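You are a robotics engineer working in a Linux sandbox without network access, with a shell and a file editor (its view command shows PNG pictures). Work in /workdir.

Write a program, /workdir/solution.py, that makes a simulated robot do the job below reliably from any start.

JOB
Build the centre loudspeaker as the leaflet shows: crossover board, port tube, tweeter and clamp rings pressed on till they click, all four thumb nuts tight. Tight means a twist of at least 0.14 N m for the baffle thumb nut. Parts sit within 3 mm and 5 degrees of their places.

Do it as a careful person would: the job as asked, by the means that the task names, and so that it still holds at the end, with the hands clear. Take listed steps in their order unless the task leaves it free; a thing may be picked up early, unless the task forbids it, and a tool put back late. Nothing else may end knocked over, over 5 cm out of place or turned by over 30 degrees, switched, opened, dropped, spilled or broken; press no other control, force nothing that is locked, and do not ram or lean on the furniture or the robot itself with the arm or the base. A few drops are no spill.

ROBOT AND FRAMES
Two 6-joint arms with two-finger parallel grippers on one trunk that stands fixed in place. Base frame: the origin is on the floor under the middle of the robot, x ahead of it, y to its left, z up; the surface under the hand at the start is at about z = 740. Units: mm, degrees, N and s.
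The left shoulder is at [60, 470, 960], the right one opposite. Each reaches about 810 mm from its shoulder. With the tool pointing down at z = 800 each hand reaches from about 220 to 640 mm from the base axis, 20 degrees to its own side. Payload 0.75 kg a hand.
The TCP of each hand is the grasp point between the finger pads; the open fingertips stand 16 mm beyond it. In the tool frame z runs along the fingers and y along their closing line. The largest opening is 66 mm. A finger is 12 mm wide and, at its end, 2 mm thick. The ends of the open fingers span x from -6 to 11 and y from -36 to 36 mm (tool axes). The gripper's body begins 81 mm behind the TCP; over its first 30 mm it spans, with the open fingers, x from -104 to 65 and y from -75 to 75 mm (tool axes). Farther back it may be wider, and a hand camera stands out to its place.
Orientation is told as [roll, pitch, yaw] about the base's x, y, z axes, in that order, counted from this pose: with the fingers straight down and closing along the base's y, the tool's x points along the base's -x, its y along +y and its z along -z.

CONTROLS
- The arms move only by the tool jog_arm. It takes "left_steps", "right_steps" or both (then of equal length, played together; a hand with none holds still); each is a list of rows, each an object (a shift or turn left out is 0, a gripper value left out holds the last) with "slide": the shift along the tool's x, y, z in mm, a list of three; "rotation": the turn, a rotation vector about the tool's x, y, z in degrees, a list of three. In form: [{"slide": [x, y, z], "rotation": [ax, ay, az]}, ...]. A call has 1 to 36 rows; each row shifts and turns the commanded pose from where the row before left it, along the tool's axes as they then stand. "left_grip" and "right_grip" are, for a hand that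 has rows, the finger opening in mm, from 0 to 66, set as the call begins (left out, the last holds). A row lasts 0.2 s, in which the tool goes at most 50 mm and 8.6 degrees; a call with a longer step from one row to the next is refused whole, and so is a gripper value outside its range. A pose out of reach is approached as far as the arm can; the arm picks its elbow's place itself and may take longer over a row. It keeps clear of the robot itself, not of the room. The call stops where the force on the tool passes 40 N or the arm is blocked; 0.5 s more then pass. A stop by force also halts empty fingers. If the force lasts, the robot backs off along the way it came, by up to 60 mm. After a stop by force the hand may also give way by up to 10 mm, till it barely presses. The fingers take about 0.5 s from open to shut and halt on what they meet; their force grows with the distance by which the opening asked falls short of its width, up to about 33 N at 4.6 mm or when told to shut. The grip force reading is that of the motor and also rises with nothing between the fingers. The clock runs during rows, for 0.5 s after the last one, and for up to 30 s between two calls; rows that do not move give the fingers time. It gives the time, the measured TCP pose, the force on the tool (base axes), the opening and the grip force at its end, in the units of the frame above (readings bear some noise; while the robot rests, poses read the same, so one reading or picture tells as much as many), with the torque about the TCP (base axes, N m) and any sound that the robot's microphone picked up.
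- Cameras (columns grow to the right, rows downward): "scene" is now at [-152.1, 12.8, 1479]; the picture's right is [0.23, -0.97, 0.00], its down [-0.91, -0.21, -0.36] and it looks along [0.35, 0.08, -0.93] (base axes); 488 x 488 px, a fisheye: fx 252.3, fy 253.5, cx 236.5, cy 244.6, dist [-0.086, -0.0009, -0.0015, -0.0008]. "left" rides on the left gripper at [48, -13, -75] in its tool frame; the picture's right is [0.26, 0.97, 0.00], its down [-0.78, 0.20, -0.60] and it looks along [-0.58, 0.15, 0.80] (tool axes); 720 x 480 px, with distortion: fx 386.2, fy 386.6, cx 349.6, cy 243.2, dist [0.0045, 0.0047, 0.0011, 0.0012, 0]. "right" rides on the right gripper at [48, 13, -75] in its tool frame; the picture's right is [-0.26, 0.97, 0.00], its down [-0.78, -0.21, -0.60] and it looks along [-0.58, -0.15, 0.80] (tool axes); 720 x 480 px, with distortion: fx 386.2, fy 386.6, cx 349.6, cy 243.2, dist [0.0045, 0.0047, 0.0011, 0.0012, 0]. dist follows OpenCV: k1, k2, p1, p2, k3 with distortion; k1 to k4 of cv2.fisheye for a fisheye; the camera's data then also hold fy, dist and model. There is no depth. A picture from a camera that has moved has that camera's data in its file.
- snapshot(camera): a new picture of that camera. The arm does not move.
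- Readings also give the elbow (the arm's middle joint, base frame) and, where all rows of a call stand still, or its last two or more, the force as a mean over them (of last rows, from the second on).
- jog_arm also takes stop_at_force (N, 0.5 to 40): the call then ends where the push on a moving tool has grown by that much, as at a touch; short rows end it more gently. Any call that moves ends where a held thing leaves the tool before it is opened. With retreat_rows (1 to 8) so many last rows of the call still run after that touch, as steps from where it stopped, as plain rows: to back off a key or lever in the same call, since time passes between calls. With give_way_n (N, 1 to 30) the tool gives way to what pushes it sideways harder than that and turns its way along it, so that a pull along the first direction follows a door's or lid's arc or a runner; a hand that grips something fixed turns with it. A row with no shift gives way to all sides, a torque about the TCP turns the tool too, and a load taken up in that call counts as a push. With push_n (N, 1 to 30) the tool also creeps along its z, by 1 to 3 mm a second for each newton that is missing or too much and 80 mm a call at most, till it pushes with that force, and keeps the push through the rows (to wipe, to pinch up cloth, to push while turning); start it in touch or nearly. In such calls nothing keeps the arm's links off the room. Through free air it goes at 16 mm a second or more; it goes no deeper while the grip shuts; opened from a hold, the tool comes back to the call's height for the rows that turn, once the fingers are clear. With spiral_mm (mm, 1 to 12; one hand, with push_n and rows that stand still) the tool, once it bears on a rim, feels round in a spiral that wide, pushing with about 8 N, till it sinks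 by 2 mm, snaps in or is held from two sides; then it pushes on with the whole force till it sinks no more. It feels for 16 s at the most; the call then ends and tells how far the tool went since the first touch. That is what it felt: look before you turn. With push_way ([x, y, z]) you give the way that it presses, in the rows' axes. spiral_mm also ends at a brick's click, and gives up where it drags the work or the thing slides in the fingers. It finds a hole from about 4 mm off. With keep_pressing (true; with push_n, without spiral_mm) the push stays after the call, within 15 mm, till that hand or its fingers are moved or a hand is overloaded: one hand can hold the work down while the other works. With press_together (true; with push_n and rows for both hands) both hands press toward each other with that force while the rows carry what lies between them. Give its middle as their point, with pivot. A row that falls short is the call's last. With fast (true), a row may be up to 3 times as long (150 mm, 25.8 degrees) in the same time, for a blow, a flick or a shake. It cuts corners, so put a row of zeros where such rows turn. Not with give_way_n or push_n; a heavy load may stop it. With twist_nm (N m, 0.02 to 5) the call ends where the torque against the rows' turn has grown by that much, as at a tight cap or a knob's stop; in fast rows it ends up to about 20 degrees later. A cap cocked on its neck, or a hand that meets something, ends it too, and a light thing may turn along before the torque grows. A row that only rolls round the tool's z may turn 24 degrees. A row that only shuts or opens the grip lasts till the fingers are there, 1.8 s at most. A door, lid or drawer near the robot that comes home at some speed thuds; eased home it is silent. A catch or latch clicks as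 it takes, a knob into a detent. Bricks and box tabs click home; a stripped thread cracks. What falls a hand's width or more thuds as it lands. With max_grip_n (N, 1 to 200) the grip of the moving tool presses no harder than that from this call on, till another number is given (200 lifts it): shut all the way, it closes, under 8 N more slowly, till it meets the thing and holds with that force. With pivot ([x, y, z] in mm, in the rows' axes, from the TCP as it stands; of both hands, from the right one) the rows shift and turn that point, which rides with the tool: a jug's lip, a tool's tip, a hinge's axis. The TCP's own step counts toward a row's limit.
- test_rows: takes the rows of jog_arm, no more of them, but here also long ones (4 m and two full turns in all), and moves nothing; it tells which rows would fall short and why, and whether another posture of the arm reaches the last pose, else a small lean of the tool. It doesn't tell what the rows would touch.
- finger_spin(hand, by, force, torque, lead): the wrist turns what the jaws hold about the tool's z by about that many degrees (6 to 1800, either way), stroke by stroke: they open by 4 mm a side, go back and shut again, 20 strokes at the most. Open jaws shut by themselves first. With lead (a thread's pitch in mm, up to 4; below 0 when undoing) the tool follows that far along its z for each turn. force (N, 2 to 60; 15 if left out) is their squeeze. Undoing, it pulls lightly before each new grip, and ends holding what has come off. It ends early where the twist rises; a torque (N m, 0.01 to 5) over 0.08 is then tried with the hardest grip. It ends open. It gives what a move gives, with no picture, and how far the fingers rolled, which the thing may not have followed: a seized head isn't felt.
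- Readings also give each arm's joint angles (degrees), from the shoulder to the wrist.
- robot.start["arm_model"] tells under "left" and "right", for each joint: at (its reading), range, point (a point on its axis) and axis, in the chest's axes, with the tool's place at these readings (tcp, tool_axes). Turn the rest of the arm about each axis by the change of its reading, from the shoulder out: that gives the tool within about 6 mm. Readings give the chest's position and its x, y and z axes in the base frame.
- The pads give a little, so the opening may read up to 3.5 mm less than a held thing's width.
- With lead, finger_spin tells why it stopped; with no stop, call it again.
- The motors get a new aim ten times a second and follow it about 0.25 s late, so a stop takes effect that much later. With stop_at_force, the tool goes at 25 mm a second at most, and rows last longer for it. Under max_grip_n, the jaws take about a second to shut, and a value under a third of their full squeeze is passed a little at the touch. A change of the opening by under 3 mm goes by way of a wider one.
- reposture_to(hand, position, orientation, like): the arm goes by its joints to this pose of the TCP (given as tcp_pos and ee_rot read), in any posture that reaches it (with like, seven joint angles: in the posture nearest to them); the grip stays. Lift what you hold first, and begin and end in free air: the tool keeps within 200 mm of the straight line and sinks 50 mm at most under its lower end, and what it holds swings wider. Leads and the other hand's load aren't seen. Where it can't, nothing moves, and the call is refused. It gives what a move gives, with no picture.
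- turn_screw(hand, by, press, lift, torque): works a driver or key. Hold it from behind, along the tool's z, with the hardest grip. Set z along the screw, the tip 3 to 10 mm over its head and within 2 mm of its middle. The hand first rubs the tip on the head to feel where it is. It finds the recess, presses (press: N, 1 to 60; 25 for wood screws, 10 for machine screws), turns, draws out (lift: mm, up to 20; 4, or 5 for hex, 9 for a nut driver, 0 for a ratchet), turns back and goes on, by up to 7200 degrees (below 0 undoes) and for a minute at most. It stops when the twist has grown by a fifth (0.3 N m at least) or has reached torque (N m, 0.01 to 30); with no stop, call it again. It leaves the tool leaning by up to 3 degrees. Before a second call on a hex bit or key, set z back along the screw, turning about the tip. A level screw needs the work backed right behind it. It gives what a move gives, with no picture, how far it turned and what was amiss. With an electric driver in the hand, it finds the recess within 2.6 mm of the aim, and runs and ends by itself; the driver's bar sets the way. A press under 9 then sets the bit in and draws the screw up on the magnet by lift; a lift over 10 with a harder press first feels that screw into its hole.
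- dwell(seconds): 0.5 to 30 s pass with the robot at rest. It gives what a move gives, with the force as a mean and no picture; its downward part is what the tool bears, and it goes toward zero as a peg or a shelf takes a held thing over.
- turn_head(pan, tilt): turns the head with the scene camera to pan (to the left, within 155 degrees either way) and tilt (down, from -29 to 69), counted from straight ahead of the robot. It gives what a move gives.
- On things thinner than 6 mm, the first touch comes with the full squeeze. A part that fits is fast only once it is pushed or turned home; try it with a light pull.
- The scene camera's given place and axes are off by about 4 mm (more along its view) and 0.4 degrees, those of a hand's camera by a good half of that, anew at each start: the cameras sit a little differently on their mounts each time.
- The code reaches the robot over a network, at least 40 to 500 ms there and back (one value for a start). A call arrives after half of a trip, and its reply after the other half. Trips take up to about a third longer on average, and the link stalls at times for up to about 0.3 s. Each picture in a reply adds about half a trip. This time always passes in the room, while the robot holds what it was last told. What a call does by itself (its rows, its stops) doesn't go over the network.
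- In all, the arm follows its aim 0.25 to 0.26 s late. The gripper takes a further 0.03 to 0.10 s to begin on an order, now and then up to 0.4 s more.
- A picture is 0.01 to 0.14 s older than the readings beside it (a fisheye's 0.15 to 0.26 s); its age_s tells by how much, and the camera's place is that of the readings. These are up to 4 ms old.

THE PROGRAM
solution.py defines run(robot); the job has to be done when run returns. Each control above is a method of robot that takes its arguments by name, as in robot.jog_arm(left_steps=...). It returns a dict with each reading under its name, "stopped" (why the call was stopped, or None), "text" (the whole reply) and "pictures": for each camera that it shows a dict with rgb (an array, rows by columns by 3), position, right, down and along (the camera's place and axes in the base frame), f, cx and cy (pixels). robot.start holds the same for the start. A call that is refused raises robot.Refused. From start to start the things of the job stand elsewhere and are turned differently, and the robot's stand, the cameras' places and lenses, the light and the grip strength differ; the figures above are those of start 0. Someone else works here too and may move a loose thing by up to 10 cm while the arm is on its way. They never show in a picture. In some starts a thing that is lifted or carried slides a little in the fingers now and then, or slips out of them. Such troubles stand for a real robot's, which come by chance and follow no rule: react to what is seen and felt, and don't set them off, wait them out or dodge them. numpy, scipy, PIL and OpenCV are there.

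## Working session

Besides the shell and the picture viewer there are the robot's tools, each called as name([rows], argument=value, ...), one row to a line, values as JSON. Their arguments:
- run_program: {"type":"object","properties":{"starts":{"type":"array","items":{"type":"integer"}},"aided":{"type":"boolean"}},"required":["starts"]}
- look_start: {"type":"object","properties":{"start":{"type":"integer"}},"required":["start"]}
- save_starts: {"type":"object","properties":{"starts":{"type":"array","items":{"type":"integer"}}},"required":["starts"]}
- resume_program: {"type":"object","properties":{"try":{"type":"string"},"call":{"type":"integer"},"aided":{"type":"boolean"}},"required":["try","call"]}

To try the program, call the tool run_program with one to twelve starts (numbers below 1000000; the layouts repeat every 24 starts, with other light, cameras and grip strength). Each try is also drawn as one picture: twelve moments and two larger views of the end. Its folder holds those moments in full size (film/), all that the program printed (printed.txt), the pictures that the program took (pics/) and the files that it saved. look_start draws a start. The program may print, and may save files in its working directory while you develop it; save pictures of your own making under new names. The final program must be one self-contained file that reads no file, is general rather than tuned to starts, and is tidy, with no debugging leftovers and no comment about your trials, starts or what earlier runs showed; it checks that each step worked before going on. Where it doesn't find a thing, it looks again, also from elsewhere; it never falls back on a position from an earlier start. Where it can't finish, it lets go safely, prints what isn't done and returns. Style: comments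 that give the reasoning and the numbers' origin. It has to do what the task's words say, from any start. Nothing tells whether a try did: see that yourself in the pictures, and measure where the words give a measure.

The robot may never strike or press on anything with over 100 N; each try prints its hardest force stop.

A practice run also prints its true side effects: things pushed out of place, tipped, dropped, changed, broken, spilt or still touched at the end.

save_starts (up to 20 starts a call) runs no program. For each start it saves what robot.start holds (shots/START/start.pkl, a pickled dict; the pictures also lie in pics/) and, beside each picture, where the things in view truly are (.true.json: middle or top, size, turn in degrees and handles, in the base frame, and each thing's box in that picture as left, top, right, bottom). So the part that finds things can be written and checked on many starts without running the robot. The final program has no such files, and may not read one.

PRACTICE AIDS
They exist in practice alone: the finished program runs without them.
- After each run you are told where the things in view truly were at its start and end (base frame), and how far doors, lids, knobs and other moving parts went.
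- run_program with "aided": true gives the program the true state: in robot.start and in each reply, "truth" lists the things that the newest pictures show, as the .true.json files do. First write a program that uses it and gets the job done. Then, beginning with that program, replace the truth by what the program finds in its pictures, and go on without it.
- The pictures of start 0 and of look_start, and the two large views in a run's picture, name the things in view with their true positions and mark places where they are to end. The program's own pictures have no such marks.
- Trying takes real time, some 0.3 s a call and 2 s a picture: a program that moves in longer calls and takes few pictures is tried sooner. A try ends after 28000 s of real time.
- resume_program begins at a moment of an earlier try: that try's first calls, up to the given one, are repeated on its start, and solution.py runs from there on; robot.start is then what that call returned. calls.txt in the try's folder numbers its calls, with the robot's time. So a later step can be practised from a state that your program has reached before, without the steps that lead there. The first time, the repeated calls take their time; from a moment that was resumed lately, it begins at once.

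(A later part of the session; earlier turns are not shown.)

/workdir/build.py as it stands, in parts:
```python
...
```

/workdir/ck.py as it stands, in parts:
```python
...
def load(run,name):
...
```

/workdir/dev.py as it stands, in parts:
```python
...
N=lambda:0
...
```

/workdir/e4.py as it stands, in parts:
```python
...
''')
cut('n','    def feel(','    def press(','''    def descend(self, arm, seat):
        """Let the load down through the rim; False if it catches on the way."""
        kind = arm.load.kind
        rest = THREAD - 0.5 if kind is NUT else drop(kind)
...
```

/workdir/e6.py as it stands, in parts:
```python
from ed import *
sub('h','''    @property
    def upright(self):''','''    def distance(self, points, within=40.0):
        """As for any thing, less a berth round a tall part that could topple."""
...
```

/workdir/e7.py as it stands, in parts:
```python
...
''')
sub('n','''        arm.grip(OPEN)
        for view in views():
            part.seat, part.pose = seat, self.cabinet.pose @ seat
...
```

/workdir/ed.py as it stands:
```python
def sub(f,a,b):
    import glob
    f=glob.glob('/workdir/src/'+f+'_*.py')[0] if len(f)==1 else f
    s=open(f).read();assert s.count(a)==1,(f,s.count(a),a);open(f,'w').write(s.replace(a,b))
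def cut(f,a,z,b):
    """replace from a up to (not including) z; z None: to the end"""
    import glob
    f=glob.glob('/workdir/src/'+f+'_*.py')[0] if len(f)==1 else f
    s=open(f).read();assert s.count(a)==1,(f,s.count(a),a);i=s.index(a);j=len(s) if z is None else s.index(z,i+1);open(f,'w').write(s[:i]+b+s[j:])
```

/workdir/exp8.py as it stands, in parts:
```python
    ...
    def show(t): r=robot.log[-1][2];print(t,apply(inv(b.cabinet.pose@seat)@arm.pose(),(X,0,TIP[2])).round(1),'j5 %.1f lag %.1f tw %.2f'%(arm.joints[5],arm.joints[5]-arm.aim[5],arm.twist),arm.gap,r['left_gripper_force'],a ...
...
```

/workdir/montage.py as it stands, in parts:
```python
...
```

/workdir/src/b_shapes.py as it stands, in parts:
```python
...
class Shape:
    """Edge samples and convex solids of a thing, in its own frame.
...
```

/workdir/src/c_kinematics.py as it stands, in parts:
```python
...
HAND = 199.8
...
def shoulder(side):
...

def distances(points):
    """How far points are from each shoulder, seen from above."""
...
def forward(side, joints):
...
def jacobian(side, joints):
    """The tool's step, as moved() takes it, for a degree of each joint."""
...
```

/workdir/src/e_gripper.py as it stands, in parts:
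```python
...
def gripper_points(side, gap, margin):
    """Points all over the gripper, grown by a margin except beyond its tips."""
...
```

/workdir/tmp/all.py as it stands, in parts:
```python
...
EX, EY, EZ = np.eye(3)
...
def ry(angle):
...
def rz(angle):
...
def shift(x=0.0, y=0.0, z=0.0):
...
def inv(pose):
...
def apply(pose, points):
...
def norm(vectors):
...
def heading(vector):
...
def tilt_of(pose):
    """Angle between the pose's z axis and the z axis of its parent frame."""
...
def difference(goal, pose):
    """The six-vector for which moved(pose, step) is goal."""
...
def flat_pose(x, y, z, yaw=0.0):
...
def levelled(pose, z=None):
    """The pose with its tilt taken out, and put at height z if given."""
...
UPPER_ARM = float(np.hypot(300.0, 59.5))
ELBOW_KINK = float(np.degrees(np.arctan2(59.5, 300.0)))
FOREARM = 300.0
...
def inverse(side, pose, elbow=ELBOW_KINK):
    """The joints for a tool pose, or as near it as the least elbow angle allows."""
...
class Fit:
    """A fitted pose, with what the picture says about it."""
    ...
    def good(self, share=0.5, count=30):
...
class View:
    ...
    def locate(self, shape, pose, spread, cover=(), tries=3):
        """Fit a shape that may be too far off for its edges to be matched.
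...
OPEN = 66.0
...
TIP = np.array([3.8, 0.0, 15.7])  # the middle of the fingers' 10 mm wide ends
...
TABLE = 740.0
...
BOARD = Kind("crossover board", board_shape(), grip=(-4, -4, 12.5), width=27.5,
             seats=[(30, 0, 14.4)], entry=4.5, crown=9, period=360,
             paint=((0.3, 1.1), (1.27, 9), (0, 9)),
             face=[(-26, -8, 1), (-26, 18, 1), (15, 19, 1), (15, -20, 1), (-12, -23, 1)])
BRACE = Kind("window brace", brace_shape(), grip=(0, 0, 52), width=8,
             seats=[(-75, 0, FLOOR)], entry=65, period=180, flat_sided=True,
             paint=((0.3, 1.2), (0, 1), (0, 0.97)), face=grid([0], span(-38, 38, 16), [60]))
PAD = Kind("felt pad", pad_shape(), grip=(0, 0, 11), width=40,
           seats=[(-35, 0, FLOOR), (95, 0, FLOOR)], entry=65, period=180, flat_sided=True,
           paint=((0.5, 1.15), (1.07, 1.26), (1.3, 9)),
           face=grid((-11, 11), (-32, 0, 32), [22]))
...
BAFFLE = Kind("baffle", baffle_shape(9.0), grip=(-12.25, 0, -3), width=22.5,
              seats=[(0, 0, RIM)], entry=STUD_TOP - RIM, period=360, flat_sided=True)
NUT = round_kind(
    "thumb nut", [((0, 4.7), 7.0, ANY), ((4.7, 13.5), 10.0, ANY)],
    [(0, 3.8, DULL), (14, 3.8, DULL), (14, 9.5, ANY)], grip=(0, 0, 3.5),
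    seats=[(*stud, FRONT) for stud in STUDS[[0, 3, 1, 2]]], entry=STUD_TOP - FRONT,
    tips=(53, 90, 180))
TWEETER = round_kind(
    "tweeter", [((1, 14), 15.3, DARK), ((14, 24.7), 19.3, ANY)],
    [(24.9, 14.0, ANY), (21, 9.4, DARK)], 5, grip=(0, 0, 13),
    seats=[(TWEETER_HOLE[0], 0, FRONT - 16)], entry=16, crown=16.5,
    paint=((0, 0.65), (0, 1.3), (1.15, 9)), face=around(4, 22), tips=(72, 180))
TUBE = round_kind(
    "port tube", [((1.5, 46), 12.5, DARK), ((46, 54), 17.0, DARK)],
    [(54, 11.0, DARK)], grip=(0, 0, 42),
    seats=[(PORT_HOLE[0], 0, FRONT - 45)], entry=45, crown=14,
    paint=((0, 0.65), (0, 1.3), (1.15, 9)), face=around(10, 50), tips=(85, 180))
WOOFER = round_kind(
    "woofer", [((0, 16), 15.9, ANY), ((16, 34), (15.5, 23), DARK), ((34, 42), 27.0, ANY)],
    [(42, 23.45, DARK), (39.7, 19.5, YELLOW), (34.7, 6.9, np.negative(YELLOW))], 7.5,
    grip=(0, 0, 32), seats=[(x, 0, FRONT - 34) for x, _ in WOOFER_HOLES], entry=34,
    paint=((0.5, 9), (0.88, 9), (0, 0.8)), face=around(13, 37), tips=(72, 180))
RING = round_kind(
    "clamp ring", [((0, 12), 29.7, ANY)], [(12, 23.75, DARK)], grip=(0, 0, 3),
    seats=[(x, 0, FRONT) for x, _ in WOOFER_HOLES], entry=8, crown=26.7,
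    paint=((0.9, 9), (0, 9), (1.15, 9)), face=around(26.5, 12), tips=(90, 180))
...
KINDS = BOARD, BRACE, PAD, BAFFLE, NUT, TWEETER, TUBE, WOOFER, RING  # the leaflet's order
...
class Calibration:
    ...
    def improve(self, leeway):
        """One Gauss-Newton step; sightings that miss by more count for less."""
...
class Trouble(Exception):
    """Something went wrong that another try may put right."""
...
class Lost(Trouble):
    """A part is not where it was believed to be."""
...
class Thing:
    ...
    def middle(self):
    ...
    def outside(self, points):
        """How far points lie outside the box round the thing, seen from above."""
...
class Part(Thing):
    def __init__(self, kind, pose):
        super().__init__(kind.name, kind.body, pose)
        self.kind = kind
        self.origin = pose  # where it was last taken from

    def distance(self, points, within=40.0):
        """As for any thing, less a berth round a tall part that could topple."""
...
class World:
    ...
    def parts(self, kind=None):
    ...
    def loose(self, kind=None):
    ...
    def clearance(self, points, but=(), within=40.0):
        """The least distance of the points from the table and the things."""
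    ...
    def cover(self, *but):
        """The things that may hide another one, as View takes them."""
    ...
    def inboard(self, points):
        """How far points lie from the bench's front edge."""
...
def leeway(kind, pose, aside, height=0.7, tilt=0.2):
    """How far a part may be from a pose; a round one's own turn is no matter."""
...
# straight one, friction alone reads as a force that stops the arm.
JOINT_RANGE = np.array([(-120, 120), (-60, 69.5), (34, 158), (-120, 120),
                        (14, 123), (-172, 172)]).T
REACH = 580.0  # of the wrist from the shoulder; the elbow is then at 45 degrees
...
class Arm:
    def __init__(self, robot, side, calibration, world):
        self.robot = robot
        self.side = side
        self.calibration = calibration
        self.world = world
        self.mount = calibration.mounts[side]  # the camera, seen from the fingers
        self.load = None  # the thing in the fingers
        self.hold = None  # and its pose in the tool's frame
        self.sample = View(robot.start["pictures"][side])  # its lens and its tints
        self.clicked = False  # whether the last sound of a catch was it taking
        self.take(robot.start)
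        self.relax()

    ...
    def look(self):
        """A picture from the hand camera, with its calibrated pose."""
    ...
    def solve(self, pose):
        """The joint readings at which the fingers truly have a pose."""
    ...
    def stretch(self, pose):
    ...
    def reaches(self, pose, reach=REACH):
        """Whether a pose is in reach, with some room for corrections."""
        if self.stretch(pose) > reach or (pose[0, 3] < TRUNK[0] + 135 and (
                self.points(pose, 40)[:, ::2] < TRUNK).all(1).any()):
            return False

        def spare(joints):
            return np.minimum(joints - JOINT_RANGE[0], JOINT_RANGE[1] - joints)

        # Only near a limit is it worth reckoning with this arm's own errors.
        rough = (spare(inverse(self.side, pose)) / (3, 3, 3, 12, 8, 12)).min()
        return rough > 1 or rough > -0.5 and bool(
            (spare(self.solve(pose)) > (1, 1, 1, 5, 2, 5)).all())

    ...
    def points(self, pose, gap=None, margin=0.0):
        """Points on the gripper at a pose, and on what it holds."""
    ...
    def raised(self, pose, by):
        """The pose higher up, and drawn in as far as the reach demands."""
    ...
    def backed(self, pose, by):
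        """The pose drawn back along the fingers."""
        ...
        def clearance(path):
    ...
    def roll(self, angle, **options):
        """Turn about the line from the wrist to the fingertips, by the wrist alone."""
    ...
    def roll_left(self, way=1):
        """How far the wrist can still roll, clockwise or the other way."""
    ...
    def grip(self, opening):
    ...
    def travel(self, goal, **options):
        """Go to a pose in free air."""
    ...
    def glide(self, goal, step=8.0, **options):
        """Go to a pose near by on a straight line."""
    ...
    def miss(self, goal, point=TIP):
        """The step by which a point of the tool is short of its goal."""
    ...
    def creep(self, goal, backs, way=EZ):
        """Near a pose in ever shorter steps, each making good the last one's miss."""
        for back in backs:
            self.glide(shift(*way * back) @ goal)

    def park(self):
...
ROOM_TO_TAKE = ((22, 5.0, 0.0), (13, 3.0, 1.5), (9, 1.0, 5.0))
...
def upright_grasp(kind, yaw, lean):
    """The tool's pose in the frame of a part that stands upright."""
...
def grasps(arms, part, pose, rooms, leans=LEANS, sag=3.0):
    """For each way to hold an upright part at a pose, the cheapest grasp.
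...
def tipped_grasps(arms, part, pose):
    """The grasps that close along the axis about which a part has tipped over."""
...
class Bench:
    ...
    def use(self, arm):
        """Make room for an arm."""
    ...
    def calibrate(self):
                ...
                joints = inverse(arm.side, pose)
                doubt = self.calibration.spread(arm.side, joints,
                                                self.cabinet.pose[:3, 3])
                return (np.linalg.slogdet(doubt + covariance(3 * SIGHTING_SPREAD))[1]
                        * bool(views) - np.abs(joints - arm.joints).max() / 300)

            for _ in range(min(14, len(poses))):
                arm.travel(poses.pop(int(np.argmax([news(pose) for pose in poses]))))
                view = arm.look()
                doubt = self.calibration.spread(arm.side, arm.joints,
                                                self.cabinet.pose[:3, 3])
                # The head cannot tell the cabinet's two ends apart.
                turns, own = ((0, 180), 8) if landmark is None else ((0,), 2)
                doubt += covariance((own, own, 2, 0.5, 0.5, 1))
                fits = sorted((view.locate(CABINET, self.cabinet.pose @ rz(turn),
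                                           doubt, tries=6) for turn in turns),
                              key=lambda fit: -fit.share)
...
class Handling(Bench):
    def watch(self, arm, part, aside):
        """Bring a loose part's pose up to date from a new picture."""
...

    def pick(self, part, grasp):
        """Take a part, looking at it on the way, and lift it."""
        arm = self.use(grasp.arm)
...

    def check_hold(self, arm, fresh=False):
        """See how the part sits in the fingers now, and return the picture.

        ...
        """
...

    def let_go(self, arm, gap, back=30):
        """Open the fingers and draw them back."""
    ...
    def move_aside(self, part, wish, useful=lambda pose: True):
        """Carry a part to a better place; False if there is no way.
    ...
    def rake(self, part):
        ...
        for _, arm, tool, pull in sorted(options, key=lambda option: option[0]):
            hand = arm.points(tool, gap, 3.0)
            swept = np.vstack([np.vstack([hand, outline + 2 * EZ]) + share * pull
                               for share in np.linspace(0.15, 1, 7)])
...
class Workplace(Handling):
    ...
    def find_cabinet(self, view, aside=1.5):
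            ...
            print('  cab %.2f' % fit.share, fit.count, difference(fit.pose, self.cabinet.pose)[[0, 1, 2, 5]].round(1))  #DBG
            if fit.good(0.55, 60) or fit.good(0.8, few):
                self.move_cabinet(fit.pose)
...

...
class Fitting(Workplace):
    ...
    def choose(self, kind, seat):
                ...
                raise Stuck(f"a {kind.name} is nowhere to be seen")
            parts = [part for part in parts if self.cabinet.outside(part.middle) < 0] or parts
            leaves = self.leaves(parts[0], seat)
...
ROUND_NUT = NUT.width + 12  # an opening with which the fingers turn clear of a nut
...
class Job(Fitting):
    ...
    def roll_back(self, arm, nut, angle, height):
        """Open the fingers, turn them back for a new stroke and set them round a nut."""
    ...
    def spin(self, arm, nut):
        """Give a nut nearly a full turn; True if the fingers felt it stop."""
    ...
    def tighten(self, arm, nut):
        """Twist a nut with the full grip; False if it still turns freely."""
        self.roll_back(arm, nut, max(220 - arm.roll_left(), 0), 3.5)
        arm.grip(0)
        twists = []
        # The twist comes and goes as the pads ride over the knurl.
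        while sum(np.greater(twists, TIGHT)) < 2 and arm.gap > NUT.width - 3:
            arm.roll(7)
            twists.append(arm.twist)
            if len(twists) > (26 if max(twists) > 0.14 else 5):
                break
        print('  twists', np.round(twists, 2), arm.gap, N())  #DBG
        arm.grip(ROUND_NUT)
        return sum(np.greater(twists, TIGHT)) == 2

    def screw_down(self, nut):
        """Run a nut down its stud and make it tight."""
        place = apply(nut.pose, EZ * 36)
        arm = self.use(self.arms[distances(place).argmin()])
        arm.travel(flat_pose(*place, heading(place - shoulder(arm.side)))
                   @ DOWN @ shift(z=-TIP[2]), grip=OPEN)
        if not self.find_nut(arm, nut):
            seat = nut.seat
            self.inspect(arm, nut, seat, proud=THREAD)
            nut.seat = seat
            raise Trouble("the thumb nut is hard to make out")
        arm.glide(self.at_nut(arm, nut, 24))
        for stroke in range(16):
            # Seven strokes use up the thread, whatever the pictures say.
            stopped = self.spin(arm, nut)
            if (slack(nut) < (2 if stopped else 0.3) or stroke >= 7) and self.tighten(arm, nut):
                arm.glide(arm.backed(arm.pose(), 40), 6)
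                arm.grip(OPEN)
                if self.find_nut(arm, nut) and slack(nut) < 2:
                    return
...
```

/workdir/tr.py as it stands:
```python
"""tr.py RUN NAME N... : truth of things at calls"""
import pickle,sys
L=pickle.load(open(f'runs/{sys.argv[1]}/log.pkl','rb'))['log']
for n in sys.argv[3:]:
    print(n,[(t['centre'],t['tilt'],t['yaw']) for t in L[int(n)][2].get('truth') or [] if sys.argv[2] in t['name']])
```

View /workdir/tmp/m.png

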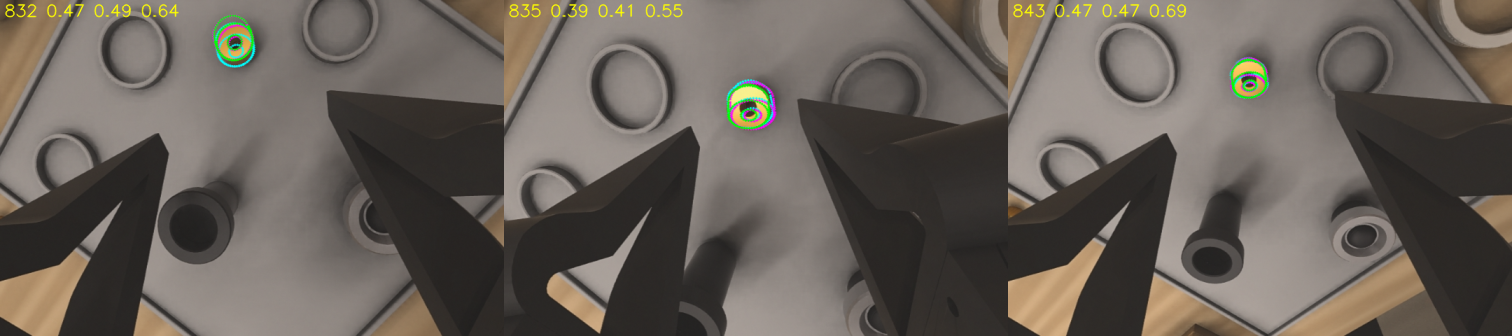

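```bash
cd /workdir && cat > e8.py <<'E'
from ed import *
cut('l','''        view = arm.look()
        # The last spread''','''    def pick(''','''        def locate(pose, *spread):
            return view.locate(part.kind.shape, pose, leeway(part.kind, pose, *spread),
                               self.world.cover(part))

        def others():
            """Fits for a part that is farther off, or lies on the edge of something."""
            wide = locate(part.pose, 3 * aside, 0.4)
            yield locate(wide.pose, 2, 0.4)
            for lean in (0, 10, -10) if part.kind is BRACE else ():  # its holder's play
                yield locate(levelled(best.pose) @ ry(lean), 5, 0.4)
            yield locate(best.pose, aside, 3, 5)

        view = arm.look()
        best, fits = locate(part.pose, aside, 0.4), others()
        while not best.good(0.75) and (fit := next(fits, None)):
            best = fit if fit.good(best.share + 0.08) else best
        # The farther it seems to have gone, the more of its edges must show.
        jump = norm(difference(best.pose, part.pose)[:5])
        print('  watch %.2f' % best.share, best.count, difference(best.pose, part.pose).round(1)[[0, 1, 2, 5]], N())  #DBG
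        if not best.good(min(0.5 + jump / 60, 0.7)):
            raise Lost(part, "is no longer where it lay")
        part.pose = best.pose

''')
sub('m','''fit.good(0.55, 60) or fit.good(0.8, few):''','''fit.good(max(0.95 - fit.count / 150, 0.5), few):  # few edges must match better''')
E
python3 e8.py
cat > t70.py <<'E'
from dev import *
import dev,ck,glob,sys,io,contextlib,re,collections,types
Shape.bore=0.0
rng=np.random.default_rng(0);R=collections.Counter();bad=[]
def old(j,v,part,aside):
    for spread in ((aside, 0.4), (3 * aside, 0.4), (aside, 3, 5)):
        fit = v.locate(part.kind.shape, part.pose,leeway(part.kind, part.pose, *spread), j.world.cover(part))
        if fit.good(0.5): part.pose=fit.pose;return
    raise Lost(part,'')
for d in sorted(glob.glob('runs/025_*'))[int(sys.argv[1])::2]:
    run=d[5:];T=open(d+'/out.txt').read();j=ck.load(run,'draw_near');j.world.things=[j.cabinet]
    for m in re.finditer(r'watch (\S+) \d+ \[.*\] (\d+)\n  watch (\S+).*\n  pick (.*) (left|right)',T.split('checkpoint draw_near')[1]):
        if float(m[1])<.7: continue
        n=int(m[2]);kind=[k for k in KINDS if k.name==m[4]][0];v=ck.view(j,n)
        pose=[f for f in j.L['fits'] if f[0]==n][-1][4]
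        for r in (7,14,25,45):
            start=shift(*rz(rng.uniform(0,360))[:3,0]*r)@pose@rz(rng.normal(0,r/3))
            for name in ('old','new'):
                p=Part(kind,start)
                try:
                    with contextlib.redirect_stdout(io.StringIO()) as o: old(j,v,p,3) if name=='old' else j.watch(types.SimpleNamespace(look=lambda:v),p,3)
                    e=difference(p.pose,pose);res='ok' if norm(e[:3])<2.5 and norm(e[3:5])<4 else 'BAD'
                except Lost: res='lost'
                R[name,r,res]+=1
                if res=='BAD' and name=='new': bad.append((run[9:],n,kind.name[-5:],r,o.getvalue()[8:12],e.round().astype(int).tolist()))
for name in ('old','new'): print(name,[(r,*[R[name,r,k] for k in ('ok','lost','BAD')]) for r in (7,14,25,45)])
print(bad[:14])
E
(OMP_NUM_THREADS=1 python3 t70.py 0 > tmp/a.txt 2>&1 &  OMP_NUM_THREADS=1 python3 t70.py 1 > tmp/b.txt 2>&1; wait); cat tmp/a.txt tmp/b.txt
```

```text
old [(7, 99, 0, 0), (14, 90, 0, 9), (25, 85, 1, 13), (45, 2, 83, 14)]
new [(7, 99, 0, 0), (14, 92, 0, 7), (25, 90, 1, 8), (45, 34, 58, 7)]
[('14', 235, 't pad', 14, '0.82', [0, 9, 0, 0, 0, 0]), ('14', 672, 'b nut', 45, '0.70', [-39, -18, 2, -7, 1, 9]), ('14', 818, 'b nut', 14, '0.86', [0, 0, 0, 6, -1, 5]), ('14', 818, 'b nut', 25, '0.86', [0, 0, 0, 10, -1, 8]), ('28', 224, 'brace', 14, '0.76', [-9, 10, 0, 0, 0, 1]), ('28', 224, 'brace', 25, '0.78', [-9, 31, 0, 0, 0, 2]), ('28', 254, 't pad', 45, '0.73', [-6, 45, 1, 14, -1, 0]), ('28', 298, 't pad', 25, '0.78', [-17, -10, 0, 0, 0, 0]), ('31', 235, 'brace', 14, '0.77', [0, -4, 0, 0, 0, 0]), ('31', 235, 'brace', 25, '0.82', [0, 4, 0, 0, 0, 0]), ('31', 235, 'brace', 45, '0.87', [0, 27, 0, 0, 0, 0]), ('31', 263, 't pad', 45, '0.98', [-5, -65, 0, 0, 0, 3]), ('31', 304, 't pad', 25,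 '0.78', [-21, 0, 0, 0, 0, 0]), ('34', 220, 'brace', 25, '0.72', [-8, 1, -2, -5, 7, -1])]
old [(7, 73, 0, 0), (14, 67, 0, 6), (25, 61, 2, 10), (45, 1, 59, 13)]
new [(7, 71, 0, 2), (14, 66, 0, 7), (25, 66, 2, 5), (45, 16, 47, 10)]
[('26', 248, 'brace', 25, '0.77', [1, 14, 0, 0, 0, 1]), ('26', 287, 't pad', 45, '0.71', [-25, -23, 0, 0, 0, -1]), ('26', 331, 't pad', 45, '0.54', [40, -18, 0, 0, -2, 0]), ('26', 351, 't pad', 45, '0.70', [0, 42, 0, 0, 0, 0]), ('26', 441, 'b nut', 14, '0.87', [2, -2, -4, -5, -4, 6]), ('30', 355, 't pad', 25, '0.76', [-41, -8, 11, 7, 4, 0]), ('30', 1309, 'b nut', 45, '0.83', [-24, -51, 0, 0, 0, 13]), ('30', 1526, 'eeter', 45, '0.99', [-2, -1, -1, -3, 4, 3]), ('33', 226, 'brace', 25, '0.83', [0, 5, 0, 0, 0, 0]), ('33', 226, 'brace', 45, '0.84', [0, 29, 0, 0, 0, 0]), ('33', 262, 't pad', 14, '0.83', [0, 9, 0, 0, 0, 0]), ('33', 304, 't pad', 14, '0.80', [1, 9, 0, 0, 0, 0]), ('33', 344, 't pad', 14, '0.81', [-12, -3, 0, 0, 0, 0]), ('33', 344, 't pad', 45, '0.78', [-26, -7, 0, 0, 0, 0])]
```

```bash
cd /workdir && cat > e8.py <<'E'
from ed import *
cut('l','''        def locate(pose, *spread):''','''        # The farther it seems''','''        def improve(pose, spread, margin):
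            fit = view.locate(part.kind.shape, pose, leeway(part.kind, pose, *spread),
                              self.world.cover(part))
            return fit if fit.good(best.share + margin, max(0.9 * best.count, 30)) else best

        view, best = arm.look(), Fit(part.pose)
        # A long part fits fairly well some way along itself too, so the search goes on.
        for spread in (aside, 9, 4):
            if not best.good(0.9):
                best = improve(best.pose if best.good() else part.pose, (spread, 0.4), 0.03)
        for lean in (0, 10, -10) if part.kind is BRACE else ():  # the play in its holder
            best = improve(levelled(best.pose) @ ry(lean), (5, 0.4), 0.05)
        if not best.good(0.72):  # it may have come to lie on the edge of something
            best = improve(best.pose, (aside, 3, 5), 0.12)
''')
sub('l','''        if not best.good(min(0.5 + jump / 60, 0.7)):''','''        if not best.good(min(0.5 + jump / 60, 0.75)) or jump > 35:''')
E
python3 e8.py
(OMP_NUM_THREADS=1 python3 t70.py 0 > tmp/a.txt 2>&1 &  OMP_NUM_THREADS=1 python3 t70.py 1 > tmp/b.txt 2>&1; wait); cat tmp/a.txt tmp/b.txt | grep -v ^old
```

```text
new [(7, 99, 0, 0), (14, 96, 2, 1), (25, 89, 4, 6), (45, 0, 93, 6)]
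[('14', 279, 't pad', 25, '0.69', [0, -18, 0, 0, 0, 0]), ('14', 818, 'b nut', 14, '0.86', [0, 0, 0, 6, -1, 5]), ('14', 818, 'b nut', 25, '0.84', [0, 0, 0, 10, -1, 8]), ('28', 224, 'brace', 25, '0.81', [-10, 31, 0, 0, 0, 2]), ('31', 235, 'brace', 45, '0.84', [0, 27, 0, 0, 0, 0]), ('31', 263, 't pad', 45, '0.98', [-5, -65, 0, 0, 0, 3]), ('31', 304, 't pad', 25, '0.78', [-21, 0, 0, 0, 0, 0]), ('34', 248, 't pad', 25, '0.80', [-15, -8, 0, 0, 0, 0]), ('34', 248, 't pad', 45, '0.80', [-15, -8, 0, 0, 0, 0]), ('34', 383, 'b nut', 45, '0.82', [10, -71, 0, 0, 0, 28]), ('39', 221, 'brace', 45, '0.78', [-9, 30, 0, 0, 0, -1]), ('39', 260, 't pad', 45, '0.60', [38, 22, 0, 0, 0, 0]), ('39', 271, 't pad', 25, '0.83', [2, -21, 0, 0, 0, 0])]
new [(7, 73, 0, 0), (14, 71, 1, 1), (25, 67, 5, 1), (45, 0, 67, 6)]
[('26', 331, 't pad', 45, '0.53', [41, -18, 0, 0, 0, 0]), ('26', 351, 't pad', 45, '0.77', [0, 25, -1, 0, 0, 0]), ('30', 355, 't pad', 25, '0.78', [-41, -7, 11, 6, 4, 0]), ('30', 1309, 'b nut', 45, '0.83', [-24, -51, 0, 0, 0, 13]), ('33', 226, 'brace', 45, '0.80', [0, 30, 0, 0, 0, 0]), ('33', 344, 't pad', 45, '0.80', [-16, -5, 0, 0, 0, 0]), ('43', 246, 't pad', 14, '0.75', [0, -11, 0, 0, 0, 0]), ('43', 246, 't pad', 45, '0.85', [0, 33, 0, 0, 0, 0])]
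```

```bash
cd /workdir && cat > t71.py <<'E'
from dev import *
import json
for e in (45,40,36,34,30,26,22,18,14):
    q=np.array([0,50,e,0,40,0.]);T=forward('left',q);J=jacobian('left',q)
    w=T[:3,3]-HAND*T[:3,2]-shoulder('left');print(e,round(norm(w),1),end=' | ')
print()
D=[]
for s in range(24):
    for f in glob.glob(f'shots/{s}/pics/*scene*.true.json'):
        T=json.load(open(f));T=T if isinstance(T,list) else list(T.values())[-1]
        D+=[(distances(np.array(t['centre'])).min(),t['name']) for t in T if 'centre' in t and any(k.name in t['name'] for k in KINDS) and 'front' not in t['name']]
d=np.array([x[0] for x in D]);print(len(d),np.percentile(d,[50,75,90,95,100]).round())
r=np.random.default_rng(0);m=d[:,None]+r.uniform(40,100,(len(d),500))*np.cos(r.uniform(0,6.28,(len(d),500)))
print([(l,round((m>l).mean(),4)) for l in (735,745,760,775,790)])
E
python3 t71.py; grep -n "REACH" src/*.py | cut -c1-130; sed -n 1,50p src/e_gripper.py; grep -n "def inverse" -A24 src/c_kinematics.py | cut -d- -f2-
```

```text
45 579.7 | 40 586.8 | 36 591.7 | 34 593.9 | 30 597.7 | 26 600.8 | 22 603.2 | 18 604.8 | 14 605.7 | 
323 [485. 569. 660. 682. 719.]
[(735, np.float64(0.0242)), (745, np.float64(0.0175)), (760, np.float64(0.0094)), (775, np.float64(0.0043)), (790, np.float64(0.0017))]
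src/i_arm.py:9:REACH = 580.0  # of the wrist from the shoulder; the elbow is then at 45 degrees
src/i_arm.py:22:    out = norm(links("left", joints)[4][:2, 3] - shoulder("left")[:2]) / REACH
src/i_arm.py:118:    def reaches(self, pose, reach=REACH):
src/i_arm.py:150:        excess = norm(wrist[:2]) - np.sqrt((REACH + 6) ** 2 - wrist[2] ** 2)
src/k_bench.py:75:            if (arm.reaches(pose, REACH - 15) and abs(eye[1]) < 0.6 * eye[2]
src/k_bench.py:149:            if height < 0.95 * distance and arm.reaches(pose, REACH - 10):
src/l_handling.py:283:    return np.maximum(distance - (REACH - 30), 0) / np.radians(HAND)
src/m_cabinet.py:6:UPRIGHT_REACH = 560.0  # from the shoulder, seen from above, at the studs' height
src/m_cabinet.py:84:        return (cost(distances(placed(places, STUDS)).min(0), UPRIGHT_REACH)
src/m_cabinet.py:86:                       UPRIGHT_REACH + 25)
src/m_cabinet.py:88:                       UPRIGHT_REACH + 20))
src/m_cabinet.py:144:                lambda tool: arm.reaches(tool, REACH - 8),
src/n_job.py:87:        if (not arm.reaches(tool, REACH + 10)
# ----------------------------------------------------------------------------
# The gripper, in the tool's frame. A finger's y counts from its pad; the
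# figures are triangulated from its outline in the hand cameras.
# ----------------------------------------------------------------------------

OPEN = 66.0
EMPTY = 3.0  # the 8 mm brace is the thinnest part, and the pads give by 3.5 mm
TIP = np.array([3.8, 0.0, 15.7])  # the middle of the fingers' 10 mm wide ends
# The four long edges of a finger's blade, each from its tip to its root:
# inside far from the camera, inside near it, outside near and outside far.
BLADE = np.array([[(-1.3, 0.0, 15.7), (-23.1, 6.0, -45.0)],
                  [(8.9, 0.0, 15.7), (19.5, 6.0, -45.0)],
                  [(8.6, 2.1, 15.7), (20.7, 28.7, -45.0)],
                  [(-1.3, 2.1, 15.7), (-23.1, 28.7, -45.0)]])
KNUCKLE = np.array([(16.6 + 11.4 * np.cos(angle), y, 11.4 * np.sin(angle) - 50.9)
                    for angle in np.radians(range(-60, 150, 10)) for y in (6.5, 25.2)]
                   + [(x, y, -68.0) for x in (-20.0, 22.0) for y in (6.5, 25.2)])


def on_fingers(points, gap):
    """Points of one finger, placed on each of the two."""
    return [(points + EY * gap / 2) * (1, sign, 1) for sign in (-1, 1)]


def finger_shape(gap):
    """The edges that outline the open fingers, as a hand camera sees them."""
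    shape = Shape(1.0)
    for sign, blade in zip((-1, 1), on_fingers(BLADE, gap)):
        for edge, outward in ((0, -sign * EY), (2, EX + sign * EY)):
            shape.line(blade[edge, 0], blade[edge].mean(0), outward, DARK)
        shape.line(blade[0, 0], blade[1, 0], -sign * EY, DARK, 0.4)
    return shape


def clear_of_fingers(view, mount, gap):
    """The pixels that the fingers leave free, less a margin for blur."""
    hidden = np.zeros(view.free.shape, np.uint8)
    for solid in on_fingers(BLADE.reshape(-1, 3), gap) + on_fingers(KNUCKLE, gap):
        corners = view.pixels(apply(inv(mount), solid)).round().astype(np.int32)
        cv2.fillConvexPoly(hidden, cv2.convexHull(corners), 1)
    return cv2.dilate(hidden, np.ones((9, 9), np.uint8)) == 0


@functools.lru_cache(maxsize=None)
def gripper_points(side, gap, margin):
    """Points all over the gripper, grown by a margin except beyond its tips."""
    rings = BLADE[:, 0] + np.linspace(0, 1, 12)[:, None, None] ** 1.4 * (
        BLADE[:, 1] - BLADE[:, 0])
    finger = np.vstack([(rings + part * (np.roll(rings, 1, 1) - rings)).reshape(-1, 3)
                        for part in (0, 1 / 3, 2 / 3)] + [KNUCKLE[::5]])
45:def inverse(side, pose, elbow=ELBOW_KINK):
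    """The joints for a tool pose, or as near it as the least elbow angle allows."""
    wrist = pose[:3, 3] - HAND * pose[:3, 2] - shoulder(side)
    bend = np.arccos(np.clip((wrist @ wrist - UPPER_ARM ** 2 - FOREARM ** 2)
                             / (2 * UPPER_ARM * FOREARM),
                             -1, np.cos(np.radians(elbow - ELBOW_KINK))))
    lean = np.arctan2(norm(wrist[:2]), wrist[2]) - np.arctan2(
        FOREARM * np.sin(bend), UPPER_ARM + FOREARM * np.cos(bend))
    bend, lean, sign = np.degrees(bend), np.degrees(lean), -SIDES[side]
    rest = inv(rz(heading(wrist)) @ ry(lean + bend)) @ pose
    return np.array([sign * heading(wrist), lean - ELBOW_KINK, bend + ELBOW_KINK,
                     sign * heading(rest[:, 2]), tilt_of(rest),
                     sign * heading((-rest[2, 0], rest[2, 1]))])


def jacobian(side, joints):
    """The tool's step, as moved() takes it, for a degree of each joint."""
    *frames, tool = links(side, joints)
    frames = np.array(frames)
    axes = np.einsum("nab,nb->na", frames[:, :3, :3], joint_axes(side))
    arms = tool[:3, 3] - frames[:, :3, 3]
    return np.vstack([np.radians(np.cross(axes, arms)).T, axes.T])


def read_pose(side, reply):
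```

```bash
cd /workdir && sed -n 51,62p src/e_gripper.py; sed -n 1,16p src/c_kinematics.py | grep -v "^#\|^$"; grep -n "inverse(.*,.*,.*)" src/*.py | cut -c1-140 | head -5; cat > t72.py <<'E'
from dev import *
for k in (TWEETER,TUBE,WOOFER,RING,NUT,PAD,BOARD):
    out=[]
    for lean in (50,54,58,62,66,70):
        T=upright_grasp(k,0,lean);p=apply(T,gripper_points('right',50,1.0));w=T[:3,3]-HAND*T[:3,2]
        body=p[norm(p[:,:2])>50]
        out.append('%d: %.0f %.0f'%(lean,body[:,2].min(),norm(w[:2])+np.sqrt(597**2-(220-w[2])**2)))
    print(k.name,out)
E
python3 t72.py
```

```text
    points = on_fingers(finger, gap)
    eye = -13 * SIDES[side]
    # The slide rail, the hand camera, the bracket opposite it, and the wrist.
    for xs, ys, zs, step in (((-25, 25), (-75, 75), (-110, -70), 13),
                             ((25, 66), (eye - 11, eye + 11), (-92, -66), 12),
                             ((-104, -30), (-25, 25), (-150, -92), 20),
                             ((-35, 35), (-40, 40), (-230, -110), 35)):
        box = grid(*(span(*ends, step) for ends in (xs, ys, zs)))
        points.append(box[((box == box[0]) | (box == box[-1])).any(1)])
    points = np.vstack(points)
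    return points + margin * (unit(points * (1, 1, 0)) + EZ * (points[:, 2:] < -40))

SIDES = {"left": 1, "right": -1}
UPPER_ARM = float(np.hypot(300.0, 59.5))
ELBOW_KINK = float(np.degrees(np.arctan2(59.5, 300.0)))
FOREARM = 300.0
HAND = 199.8
DOWN = np.diag([-1.0, 1.0, -1.0, 1.0])  # the tool at roll, pitch and yaw 0
def shoulder(side):
    return np.array([60.0, 470.0 * SIDES[side], 960.0])
src/c_kinematics.py:45:def inverse(side, pose, elbow=ELBOW_KINK):
src/i_arm.py:44:        self.joints = inverse(self.side, read_pose(self.side, reply))
src/i_arm.py:111:            joints = inverse(self.side, asked, JOINT_RANGE[0, 2] + 2)
src/i_arm.py:128:        rough = (spare(inverse(self.side, pose)) / (3, 3, 3, 12, 8, 12)).min()
src/i_arm.py:261:        return self.follow([inverse(self.side, start @ motion(np.r_[0, 0, 0, axis * part], TIP))
tweeter ['50: 1 758', '54: -10 766', '58: -20 773', '62: -30 778', '66: -40 782', '70: -50 784']
port tube ['50: 30 761', '54: 19 769', '58: 9 777', '62: -1 782', '66: -11 787', '70: -21 790']
woofer ['50: 20 760', '54: 9 768', '58: -1 775', '62: -11 781', '66: -21 786', '70: -31 789']
clamp ring ['50: -9 757', '54: -20 765', '58: -30 771', '62: -40 776', '66: -50 780', '70: -60 782']
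thumb nut ['50: -9 757', '54: -19 765', '58: -29 771', '62: -40 776', '66: -49 780', '70: -59 782']
felt pad ['50: 6 753', '54: -4 762', '58: -14 769', '62: -24 775', '66: -34 780', '70: -43 783']
crossover board ['50: 0 754', '54: -10 762', '58: -20 769', '62: -31 774', '66: -40 778', '70: -50 780']
```

```bash
cd /workdir && cat > e9.py <<'E'
from ed import *
sub('c','''def inverse(side, pose, elbow=ELBOW_KINK):
    """The joints for a tool pose, or as near it as the least elbow angle allows."""''','''def inverse(side, pose, reach=np.inf):
    """The joints for a tool pose, or as near it as the wrist's reach allows."""''')
sub('c','''np.clip((wrist @ wrist - UPPER_ARM ** 2 - FOREARM ** 2)
                             / (2 * UPPER_ARM * FOREARM),
                             -1, np.cos(np.radians(elbow - ELBOW_KINK))))''','''np.clip((min(norm(wrist), reach) ** 2 - UPPER_ARM ** 2 - FOREARM ** 2)
                             / (2 * UPPER_ARM * FOREARM), -1, 1))''')
sub('i','(34, 158)','(20, 158)')
sub('i','''at 45 degrees
''','''at 45 degrees
FULL_REACH = 596.0  # with the elbow at 32 degrees, for when nothing else will do
''')
sub('i','''        self.load = None  # the thing''','''        self.reach = REACH
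        self.load = None  # the thing''')
sub('i','JOINT_RANGE[0, 2] + 2)','min(self.reach + 12, FULL_REACH + 5))')
sub('i','def reaches(self, pose, reach=REACH):','def reaches(self, pose, extra=0.0):')
sub('i','self.stretch(pose) > reach or','self.stretch(pose) > self.reach + extra or')
sub('i','''        excess = norm(wrist[:2]) - np.sqrt((REACH + 6) ** 2 - wrist[2] ** 2)''','''        excess = norm(wrist[:2]) - np.sqrt(max(REACH + 6, self.reach) ** 2 - wrist[2] ** 2)''')
sub('k','REACH - 15','-15');sub('k','REACH - 10','-10');sub('m','tool, REACH - 8','tool, -8');sub('n','REACH + 10','10')
sub('i','''        """Near a pose in ever shorter steps, each making good the last one's miss."""
        for back in backs:
            self.glide(shift(*way * back) @ goal)
''','''        """Near a pose in steps, each making good the last one's miss; False if stopped."""
        return not any(self.glide(shift(*way * back) @ goal)["stopped"] for back in backs)
''')
cut('l','    def pick(','    def check_hold(','''    def grab(self, part, grasp):
        """Shut the fingers on a part, looking at it on the way."""
        arm = self.use(grasp.arm)
        hold = inv(grasp.tool) @ part.pose
        self.world.tried.append(grasp.tool)
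        arm.travel(arm.backed(grasp.tool, 60 + 20 * self.in_cabinet(part)), grip=OPEN)
        self.watch(arm, part, 3)
        arm.grip(grasp.gap)
        arm.glide(arm.backed(part.pose @ inv(hold), 26))
        self.watch(arm, part, 1)
        tool, part.origin = part.pose @ inv(hold), part.pose
        if arm.creep(tool, (15, 5, 2), -tool[:3, 2]):
            arm.glide(tool, push=0)
            if arm.miss(tool)[2] > 2.5:  # the shoulder has slipped too far
                arm.glide(tool)
        print('  pick', part.name, arm.side, 'lean', round(180 - tilt_of(tool)), 'gap', grasp.gap, 'miss', arm.miss(tool).round(1)[:3], N())  #DBG
        self.views = []
        if norm(arm.miss(tool)[:3]) < 4.5:
            arm.grip(0)
        if not -5.5 < arm.gap - part.kind.width < 3.5:  # the pads give by up to 3.5 mm
            self.let_go(arm, grasp.gap)
            if part.missed:
                raise Lost(part, "is not where it seems to be")
            part.missed = part.kind not in (BRACE, BAFFLE)
            raise Trouble(f"the fingers did not get the {part.name}")
        # The fingers centre the part between them; the rest of the miss stays.
        slip = apply(inv(arm.pose()), apply(tool, TIP)) - TIP
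        arm.load, arm.hold = part, shift(slip[0], 0, slip[2]) @ hold

    def in_cabinet(self, part):
        return self.cabinet.outside(part.middle) < 0

    def pick(self, part, grasp):
        """Take a part and lift it."""
        arm = grasp.arm
        self.grab(part, grasp)
        arm.glide(arm.raised(arm.pose(), 35 + 45 * self.in_cabinet(part)), 6)
        self.check_hold(arm, fresh=True)

''')
sub('l','''            part.missed = part.kind not in (BRACE, BAFFLE)
''','''            part.missed = True
''')
sub('n','''[part for part in parts if self.cabinet.outside(part.middle) < 0] or parts''','''list(filter(self.in_cabinet, parts)) or parts''')
sub('h','''taken from
''','''taken from
        self.missed = False  # whether the fingers have once failed to get it
''')
sub('f','''entry=65, period=180, flat_sided=True,
             paint=((0.3, 1.2), (0, 1)''','''entry=65, period=180, flat_sided=True, tips=(10, -10),
             paint=((0.3, 1.2), (0, 1)''')
sub('l','''for lean in (0, 10, -10) if part.kind is BRACE else ():  # the play in its holder''','''for lean in (0, *BRACE.tips) if part.kind is BRACE else ():  # the play in its holder''')
cut('l','''            hand = arm.points(tool, gap, 3.0)
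            swept''','''                print('rake\'''','''            if self.can_pull(part, arm.points(tool, gap, 3.0), pull):
''')
sub('l','''    def rake(self''','''    def can_pull(self, part, hand, pull):
        """Whether the points of a hand and a part have room to slide some way."""
        outline = apply(part.pose, part.shape.samples[:, :3]) + 2 * EZ
        swept = np.vstack([np.vstack([hand, outline]) + share * pull
                           for share in np.linspace(0.15, 1, 7)])
        return (self.world.clearance(swept, (part,)) > 0
                and self.world.inboard(outline + pull).min() > 20)

    def fetch(self, part):
        """Drag a part in from the end of the reach, pinched short of its middle."""
        arm = self.arms[distances(part.middle).argmin()]
        out = heading(part.middle - shoulder(arm.side))
        arm.reach = FULL_REACH
        try:
            # The pads still hold a fifth of its width short, on a slope of 24 degrees.
            for leans, short in itertools.product((range(36, 62, 2), range(-36, -62, -2)),
                                                  (0, 5, 5 + part.kind.width / 5)):
                pose = shift(*apply(rz(out), (-short, 0, 2))) @ part.pose
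                takes = (grasps([arm], part, pose, ROOM_TO_TAKE, leans).values()
                         if part.upright else tipped_grasps([arm], part, pose))
                for far, take, turn in itertools.product(
                        (70, 45, 25), sorted(takes, key=lambda take: take.cost), (0, 30, -30)):
                    pull = -far * rz(out + turn)[:3, 0]
                    if self.can_pull(part, arm.points(take.tool, take.gap), pull):
                        print('fetch', part.name, part.middle.round(), pull.round(), short, leans, N())  #DBG
                        self.grab(part, take)
                        arm.creep(shift(z=2) @ arm.pose(), np.linspace(0.2, 1, 5), pull)
                        self.let_go(arm, take.gap)
                        part.pose = shift(*pull) @ part.origin
                        return True
        finally:
            arm.reach = REACH
        return False

    def rake(self''')
sub('l','''            if self.can_pull(part, arm.points(tool, gap, 3.0), pull):
''','''            hand = arm.points(tool, gap, 3.0)
            if self.world.clearance(hand) > 0 and self.can_pull(part, hand, pull):
''')
sub('n','''self.unblock, lambda part: self.move_aside(part, wish), self.rake)''','''self.unblock, lambda part: self.move_aside(part, wish),
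                        self.rake, self.fetch)''')
# nuts
cut('n','''        """Twist a nut with the full grip''','''    def screw_down''','''        """Twist a nut with the full grip; the twists felt, or none if it turns freely."""
        self.roll_back(arm, nut, max(220 - arm.roll_left(), 0), 3.5)
        arm.grip(0)
        twists = []
        # The twist comes and goes as the pads ride over the knurl.
        while len(twists) < 27 and not tight(nut.twists + twists) and arm.gap > NUT.width - 3:
            arm.roll(7)
            twists.append(arm.twist)
            if len(twists) == 6 and max(twists) < 0.14:
                twists = []
                break
        print('  twists', np.round(twists, 2), arm.gap, N())  #DBG
        arm.grip(ROUND_NUT)
        return twists

''')
cut('n','''            # Seven strokes use''','''                arm.glide(arm.backed(arm.pose(), 40)''','''            stopped = bool(felt) or self.spin(arm, nut)
            # Seven strokes use up the thread, whatever the pictures say.
            if slack(nut) < (2 if stopped else 0.3) or stroke >= 7:
                felt = self.tighten(arm, nut)
                nut.twists += felt
            if tight(nut.twists):
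''')
sub('n','''        for stroke in range(16):''','''        felt = nut.twists
        for stroke in range(16):''')
sub('n','''                break
        raise Trouble("a thumb nut does not get tight")''','''                nut.twists = []
                break
        raise Trouble("a thumb nut does not get tight")''')
cut('n','''# The 0.14 N m asked for''','ROUND_NUT =','')
sub('n','''def slack(nut):''','''def tight(twists):
    """Whether some readings prove the 0.14 N m asked for.

    The wrist's friction adds up to 0.05 to each, and noise 0.04 to a few.
    """
    return sum(np.greater(twists, 0.23)) >= 2 or sum(np.greater(twists, 0.19)) >= 8


def slack(nut):''')
sub('h','''failed to get it
''','''failed to get it
        self.twists = []  # of a nut: those felt since it came down on the baffle
''')
sub('o','tries=6','tries=9')
sub('harness.py','''    for p in b.world.parts() if b else (): p.shape=p.kind.body''','''    for p in b.world.parts() if b else (): p.shape=p.kind.body;p.__dict__={'missed':False,'twists':[],**p.__dict__}
    for a in b.arms if b else (): a.reach=REACH
    Shape.bore=0.0''')
sub('ck.py','''p.shape=p.kind.body''','''p.shape=p.kind.body;p.__dict__={'missed':False,'twists':[],**p.__dict__}
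    for a in b.arms: a.reach=dev.REACH
    dev.Shape.bore=0.0''')
E
python3 e9.py && cat > t73.py <<'E'
from dev import *
import ck
j=ck.load('025_start43','nut4');p,=j.world.loose(TWEETER);print(p.pose[:3,3])
class Got(Exception): pass
def grab(part,take): print('  lean',180-tilt_of(take.tool),take.arm.stretch(take.tool),take.gap,take.arm.solve(take.tool));raise Got
j.grab=grab
for x in (700,715,725,735,745):
    p.pose=flat_pose(x,-91,TABLE)
    try: print(x,distances(p.middle).min(),j.fetch(p))
    except Got: pass
E
OMP_NUM_THREADS=1 python3 t73.py; tail -22 runs/025_start43/out.txt | head -8 | cut -c1-150; python3 tr.py 025_start43 tweeter 1069 1077
```

```text
[646.71 -79.66 740.15]
fetch tweeter [700. -91. 753.] [-60. -36.  -0.] 12.72 range(36, 62, 2) 0
  lean 46.0 584.5098421894168 47.6 [ 27.37  67.91  44.06  30.4   24.29 139.43]
715 756.7469854581517 False
725 765.4188395904558 False
735 774.1227292878049 False
745 782.8575860269862 False
  File "solution.py", line 3017, in run
    try: body(REC)
         ~~~~^^^^^
  File "solution.py", line 3050, in body
    build(job,[(k,s) for k in KINDS for s in k.seats][len(job.world.fitted()):]);print('DONE');job.use(None)
    ~~~~~^^^^^^^^^^^^^^^^^^^^^^^^^^^^^^^^^^^^^^^^^^^^^^^^^^^^^^^^^^^^^^^^^^^^^^^
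  File "solution.py", line 2950, in build
    persist(job, job.fit, *steps[0])
1069 [([710.0, -86.0, 752.0], 0, -178.0)]
1077 [([735.0, -91.0, 752.0], 0, -179.0)]
```

```bash
cd /workdir && cat > e10.py <<'E'
from ed import *
import shutil
shutil.copy('bak/src8/c_kinematics.py','src/c_kinematics.py')
sub('i','(20, 158)','(34, 158)')
sub('i','''FULL_REACH = 596.0  # with the elbow at 32 degrees, for when nothing else will do
''','')
sub('i','''        self.reach = REACH
''','')
sub('i','min(self.reach + 12, FULL_REACH + 5))','JOINT_RANGE[0, 2] + 2)')
sub('i','self.reach + extra','REACH + extra')
sub('i','max(REACH + 6, self.reach) ** 2','(REACH + 6) ** 2')
cut('l','''        arm.reach = FULL_REACH''','    def rake(','''        # The pads still hold a fifth of its width short, on a slope of 24 degrees.
        for short in (0, 5, 5 + part.kind.width / 5):
            pose = shift(*apply(rz(out), (-short, 0, 2))) @ part.pose
            takes = (grasps([arm], part, pose, ROOM_TO_TAKE, range(-60, 62, 2)).values()
                     if part.upright else tipped_grasps([arm], part, pose))
            for far, take, turn in itertools.product(
                    (70, 45, 25), sorted(takes, key=lambda take: take.cost), (0, 30, -30)):
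                pull = -far * rz(out + turn)[:3, 0]
                if self.can_pull(part, arm.points(take.tool, take.gap), pull):
                    print('fetch', part.name, part.middle.round(), pull.round(), short, N())  #DBG
                    self.grab(part, take)
                    arm.creep(shift(z=2) @ arm.pose(), np.linspace(0.2, 1, 5), pull)
                    self.let_go(arm, take.gap)
                    part.pose = shift(*pull) @ part.origin
                    return True
        return False

''')
sub('harness.py','''    for a in b.arms if b else (): a.reach=REACH
''','')
sub('t73.py','(700,715,725,735,745)','(695,705,712,718,725,735)')
E
python3 e10.py; OMP_NUM_THREADS=1 python3 t73.py; python3 - <<'E'
import pickle
s=pickle.load(open('/workdir/shots/0/start.pkl','rb'));m=s['arm_model']['right'];print([j['range'] for j in m['joints']] if 'joints' in m else m)
E
```

```text
[646.71 -79.66 740.15]
fetch tweeter [695. -91. 753.] [-39. -23.  -0.] 0 0
  lean 56.0 578.7887237724416 51.6 [ 36.14  68.41  47.9  -61.18  16.99  71.6 ]
fetch tweeter [705. -91. 753.] [-60. -35.  -0.] 12.72 0
  lean 54.0 576.8713118235152 60.6 [ 26.55  67.39  48.78  54.63  16.63 -64.57]
712 754.1518414749115 False
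718 759.345112580571 False
725 765.4188395904558 False
735 774.1227292878049 False
{'at': [50.78, 10.87, 0.0, 80.05, 0.11, 89.76, 50.62], 'range': [[-175.0, 175.0], [-104.0, 70.0], [0.0, 0.0], [2.0, 178.0], [-175.0, 175.0], [-105.0, 126.0], [-175.0, 175.0]], 'point': [[60.0, -470.0, -48.1], [60.0, -470.0, 0.0], [60.0, -470.0, 0.0], [132.8, -380.9, 283.4], [259.2, -226.0, 280.2], [322.4, -148.5, 278.6], [321.5, -149.3, 173.8]], 'axis': [[0.0, 0.0, 1.0], [-0.7747, 0.6324, 0.0], [0.0, 0.0, 0.0], [-0.7747, 0.6324, 0.0], [0.6323, 0.7746, -0.0161], [-0.7747, 0.6324, 0.0019], [-0.0089, -0.008, -0.9999]], 'slides': [False, False, False, False, False, False, False], 'tcp': [320.7, -150.1, 78.8], 'tool_axes': [[-1.0, -0.0019, 0.0081], [-0.0019, 1.0, -0.008], [-0.0081, -0.008, -0.9999]]}
```

```bash
cd /workdir && sed -i '/a.reach=dev.REACH/d' ck.py && OMP_NUM_THREADS=1 timeout 560 python3 t38.py 2>&1 | cut -c1-110 | tail -30; python3 build.py final && python3 -m pyflakes solution.py 2>&1 | head; df -h /workdir | tail -1
```

```text
0 s15 [board l50] [nut r20] [nut r10] [tweeter r44] [tube r10] [ring r38] [ring l50] 24s
1 s0 [nut r10] [tube r0] [woofer r44] 12s
2 s0 [board l30] [pad l20] [nut r0] [nut r0] [tube r0] [woofer r38] [ring l44] 21s
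3 s0 [board l20] [nut r0] [nut r0] [tube r0] [woofer r30] [ring r44] 18s
4 s0 [nut r30] [tube r0] [woofer l38] [woofer r10] [ring r44] 15s
5 s0 [nut r0] [nut r20] [tweeter r38] [woofer r38] [ring r38] 15s
6 s0 [board l30] [nut r0] [nut r44] [tweeter r50] [ring r50] 17s
7 s0 [tweeter r0] [woofer r44] [woofer r10] [ring r0] 16s
8 s0 RAKE [nut r0] [nut r38 180>90] [nut l44 90>0] RAKE RAKE [nut r20 90>65] [nut r30 53>0] [tube r0] [ring r3
9 s0 [pad l30] [nut r0] [nut r0] [tube r0] [woofer r38] 16s
10 s0 [pad l30] [nut r0] [nut r0] [tube r0] [woofer r30] [ring r38] 19s
11 s1 [nut r38] [nut r0] [nut r0] [tweeter r0] [tube r0] [woofer r10] [woofer r20] [ring r0] 14s
12 s0 RAKE [nut r10] RAKE [nut r44 90>0] [tube r0] 15s
13 s1 [nut r30] RAKE [nut r38 90>0] [tube r30] [woofer r30] [ring r30] 17s
14 s0 [pad l20] [nut r0] [nut r10] RAKE !!!no hand gets the thumb nut to its place [[569.0, -466.0]] [tube r10
15 s0 [tube r0] [woofer r20] [ring r38] 12s
16 s0 [nut r0] [tube r0] [woofer r20] [woofer r38] [ring r44] 21s
17 s1 [nut l38] [nut r38] [tweeter r38] [woofer r10] [woofer r30] [ring r38] 18s
18 s2 [board l38] [nut r0] [nut r10] [tube r20] [woofer r44] [ring r44] [ring l38] 21s
19 s0 [nut l44] [nut r10] [tweeter r44] [tube r30] [ring r30] 19s
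20 s0 [nut r20] [tube r0] 10s
21 s0 [nut r0] [tweeter r30] [tube r38] [woofer l38] [ring r30] 20s
22 s1 [board l50] [nut r0] [tube r0] [woofer r38] [ring r50] 19s
23 s0 [pad l30] [nut r0] [tube r0] [ring r38] 13s
python3.13: No module named pyflakes
/dev/vda        252G  8.9G   73G  11% /
```

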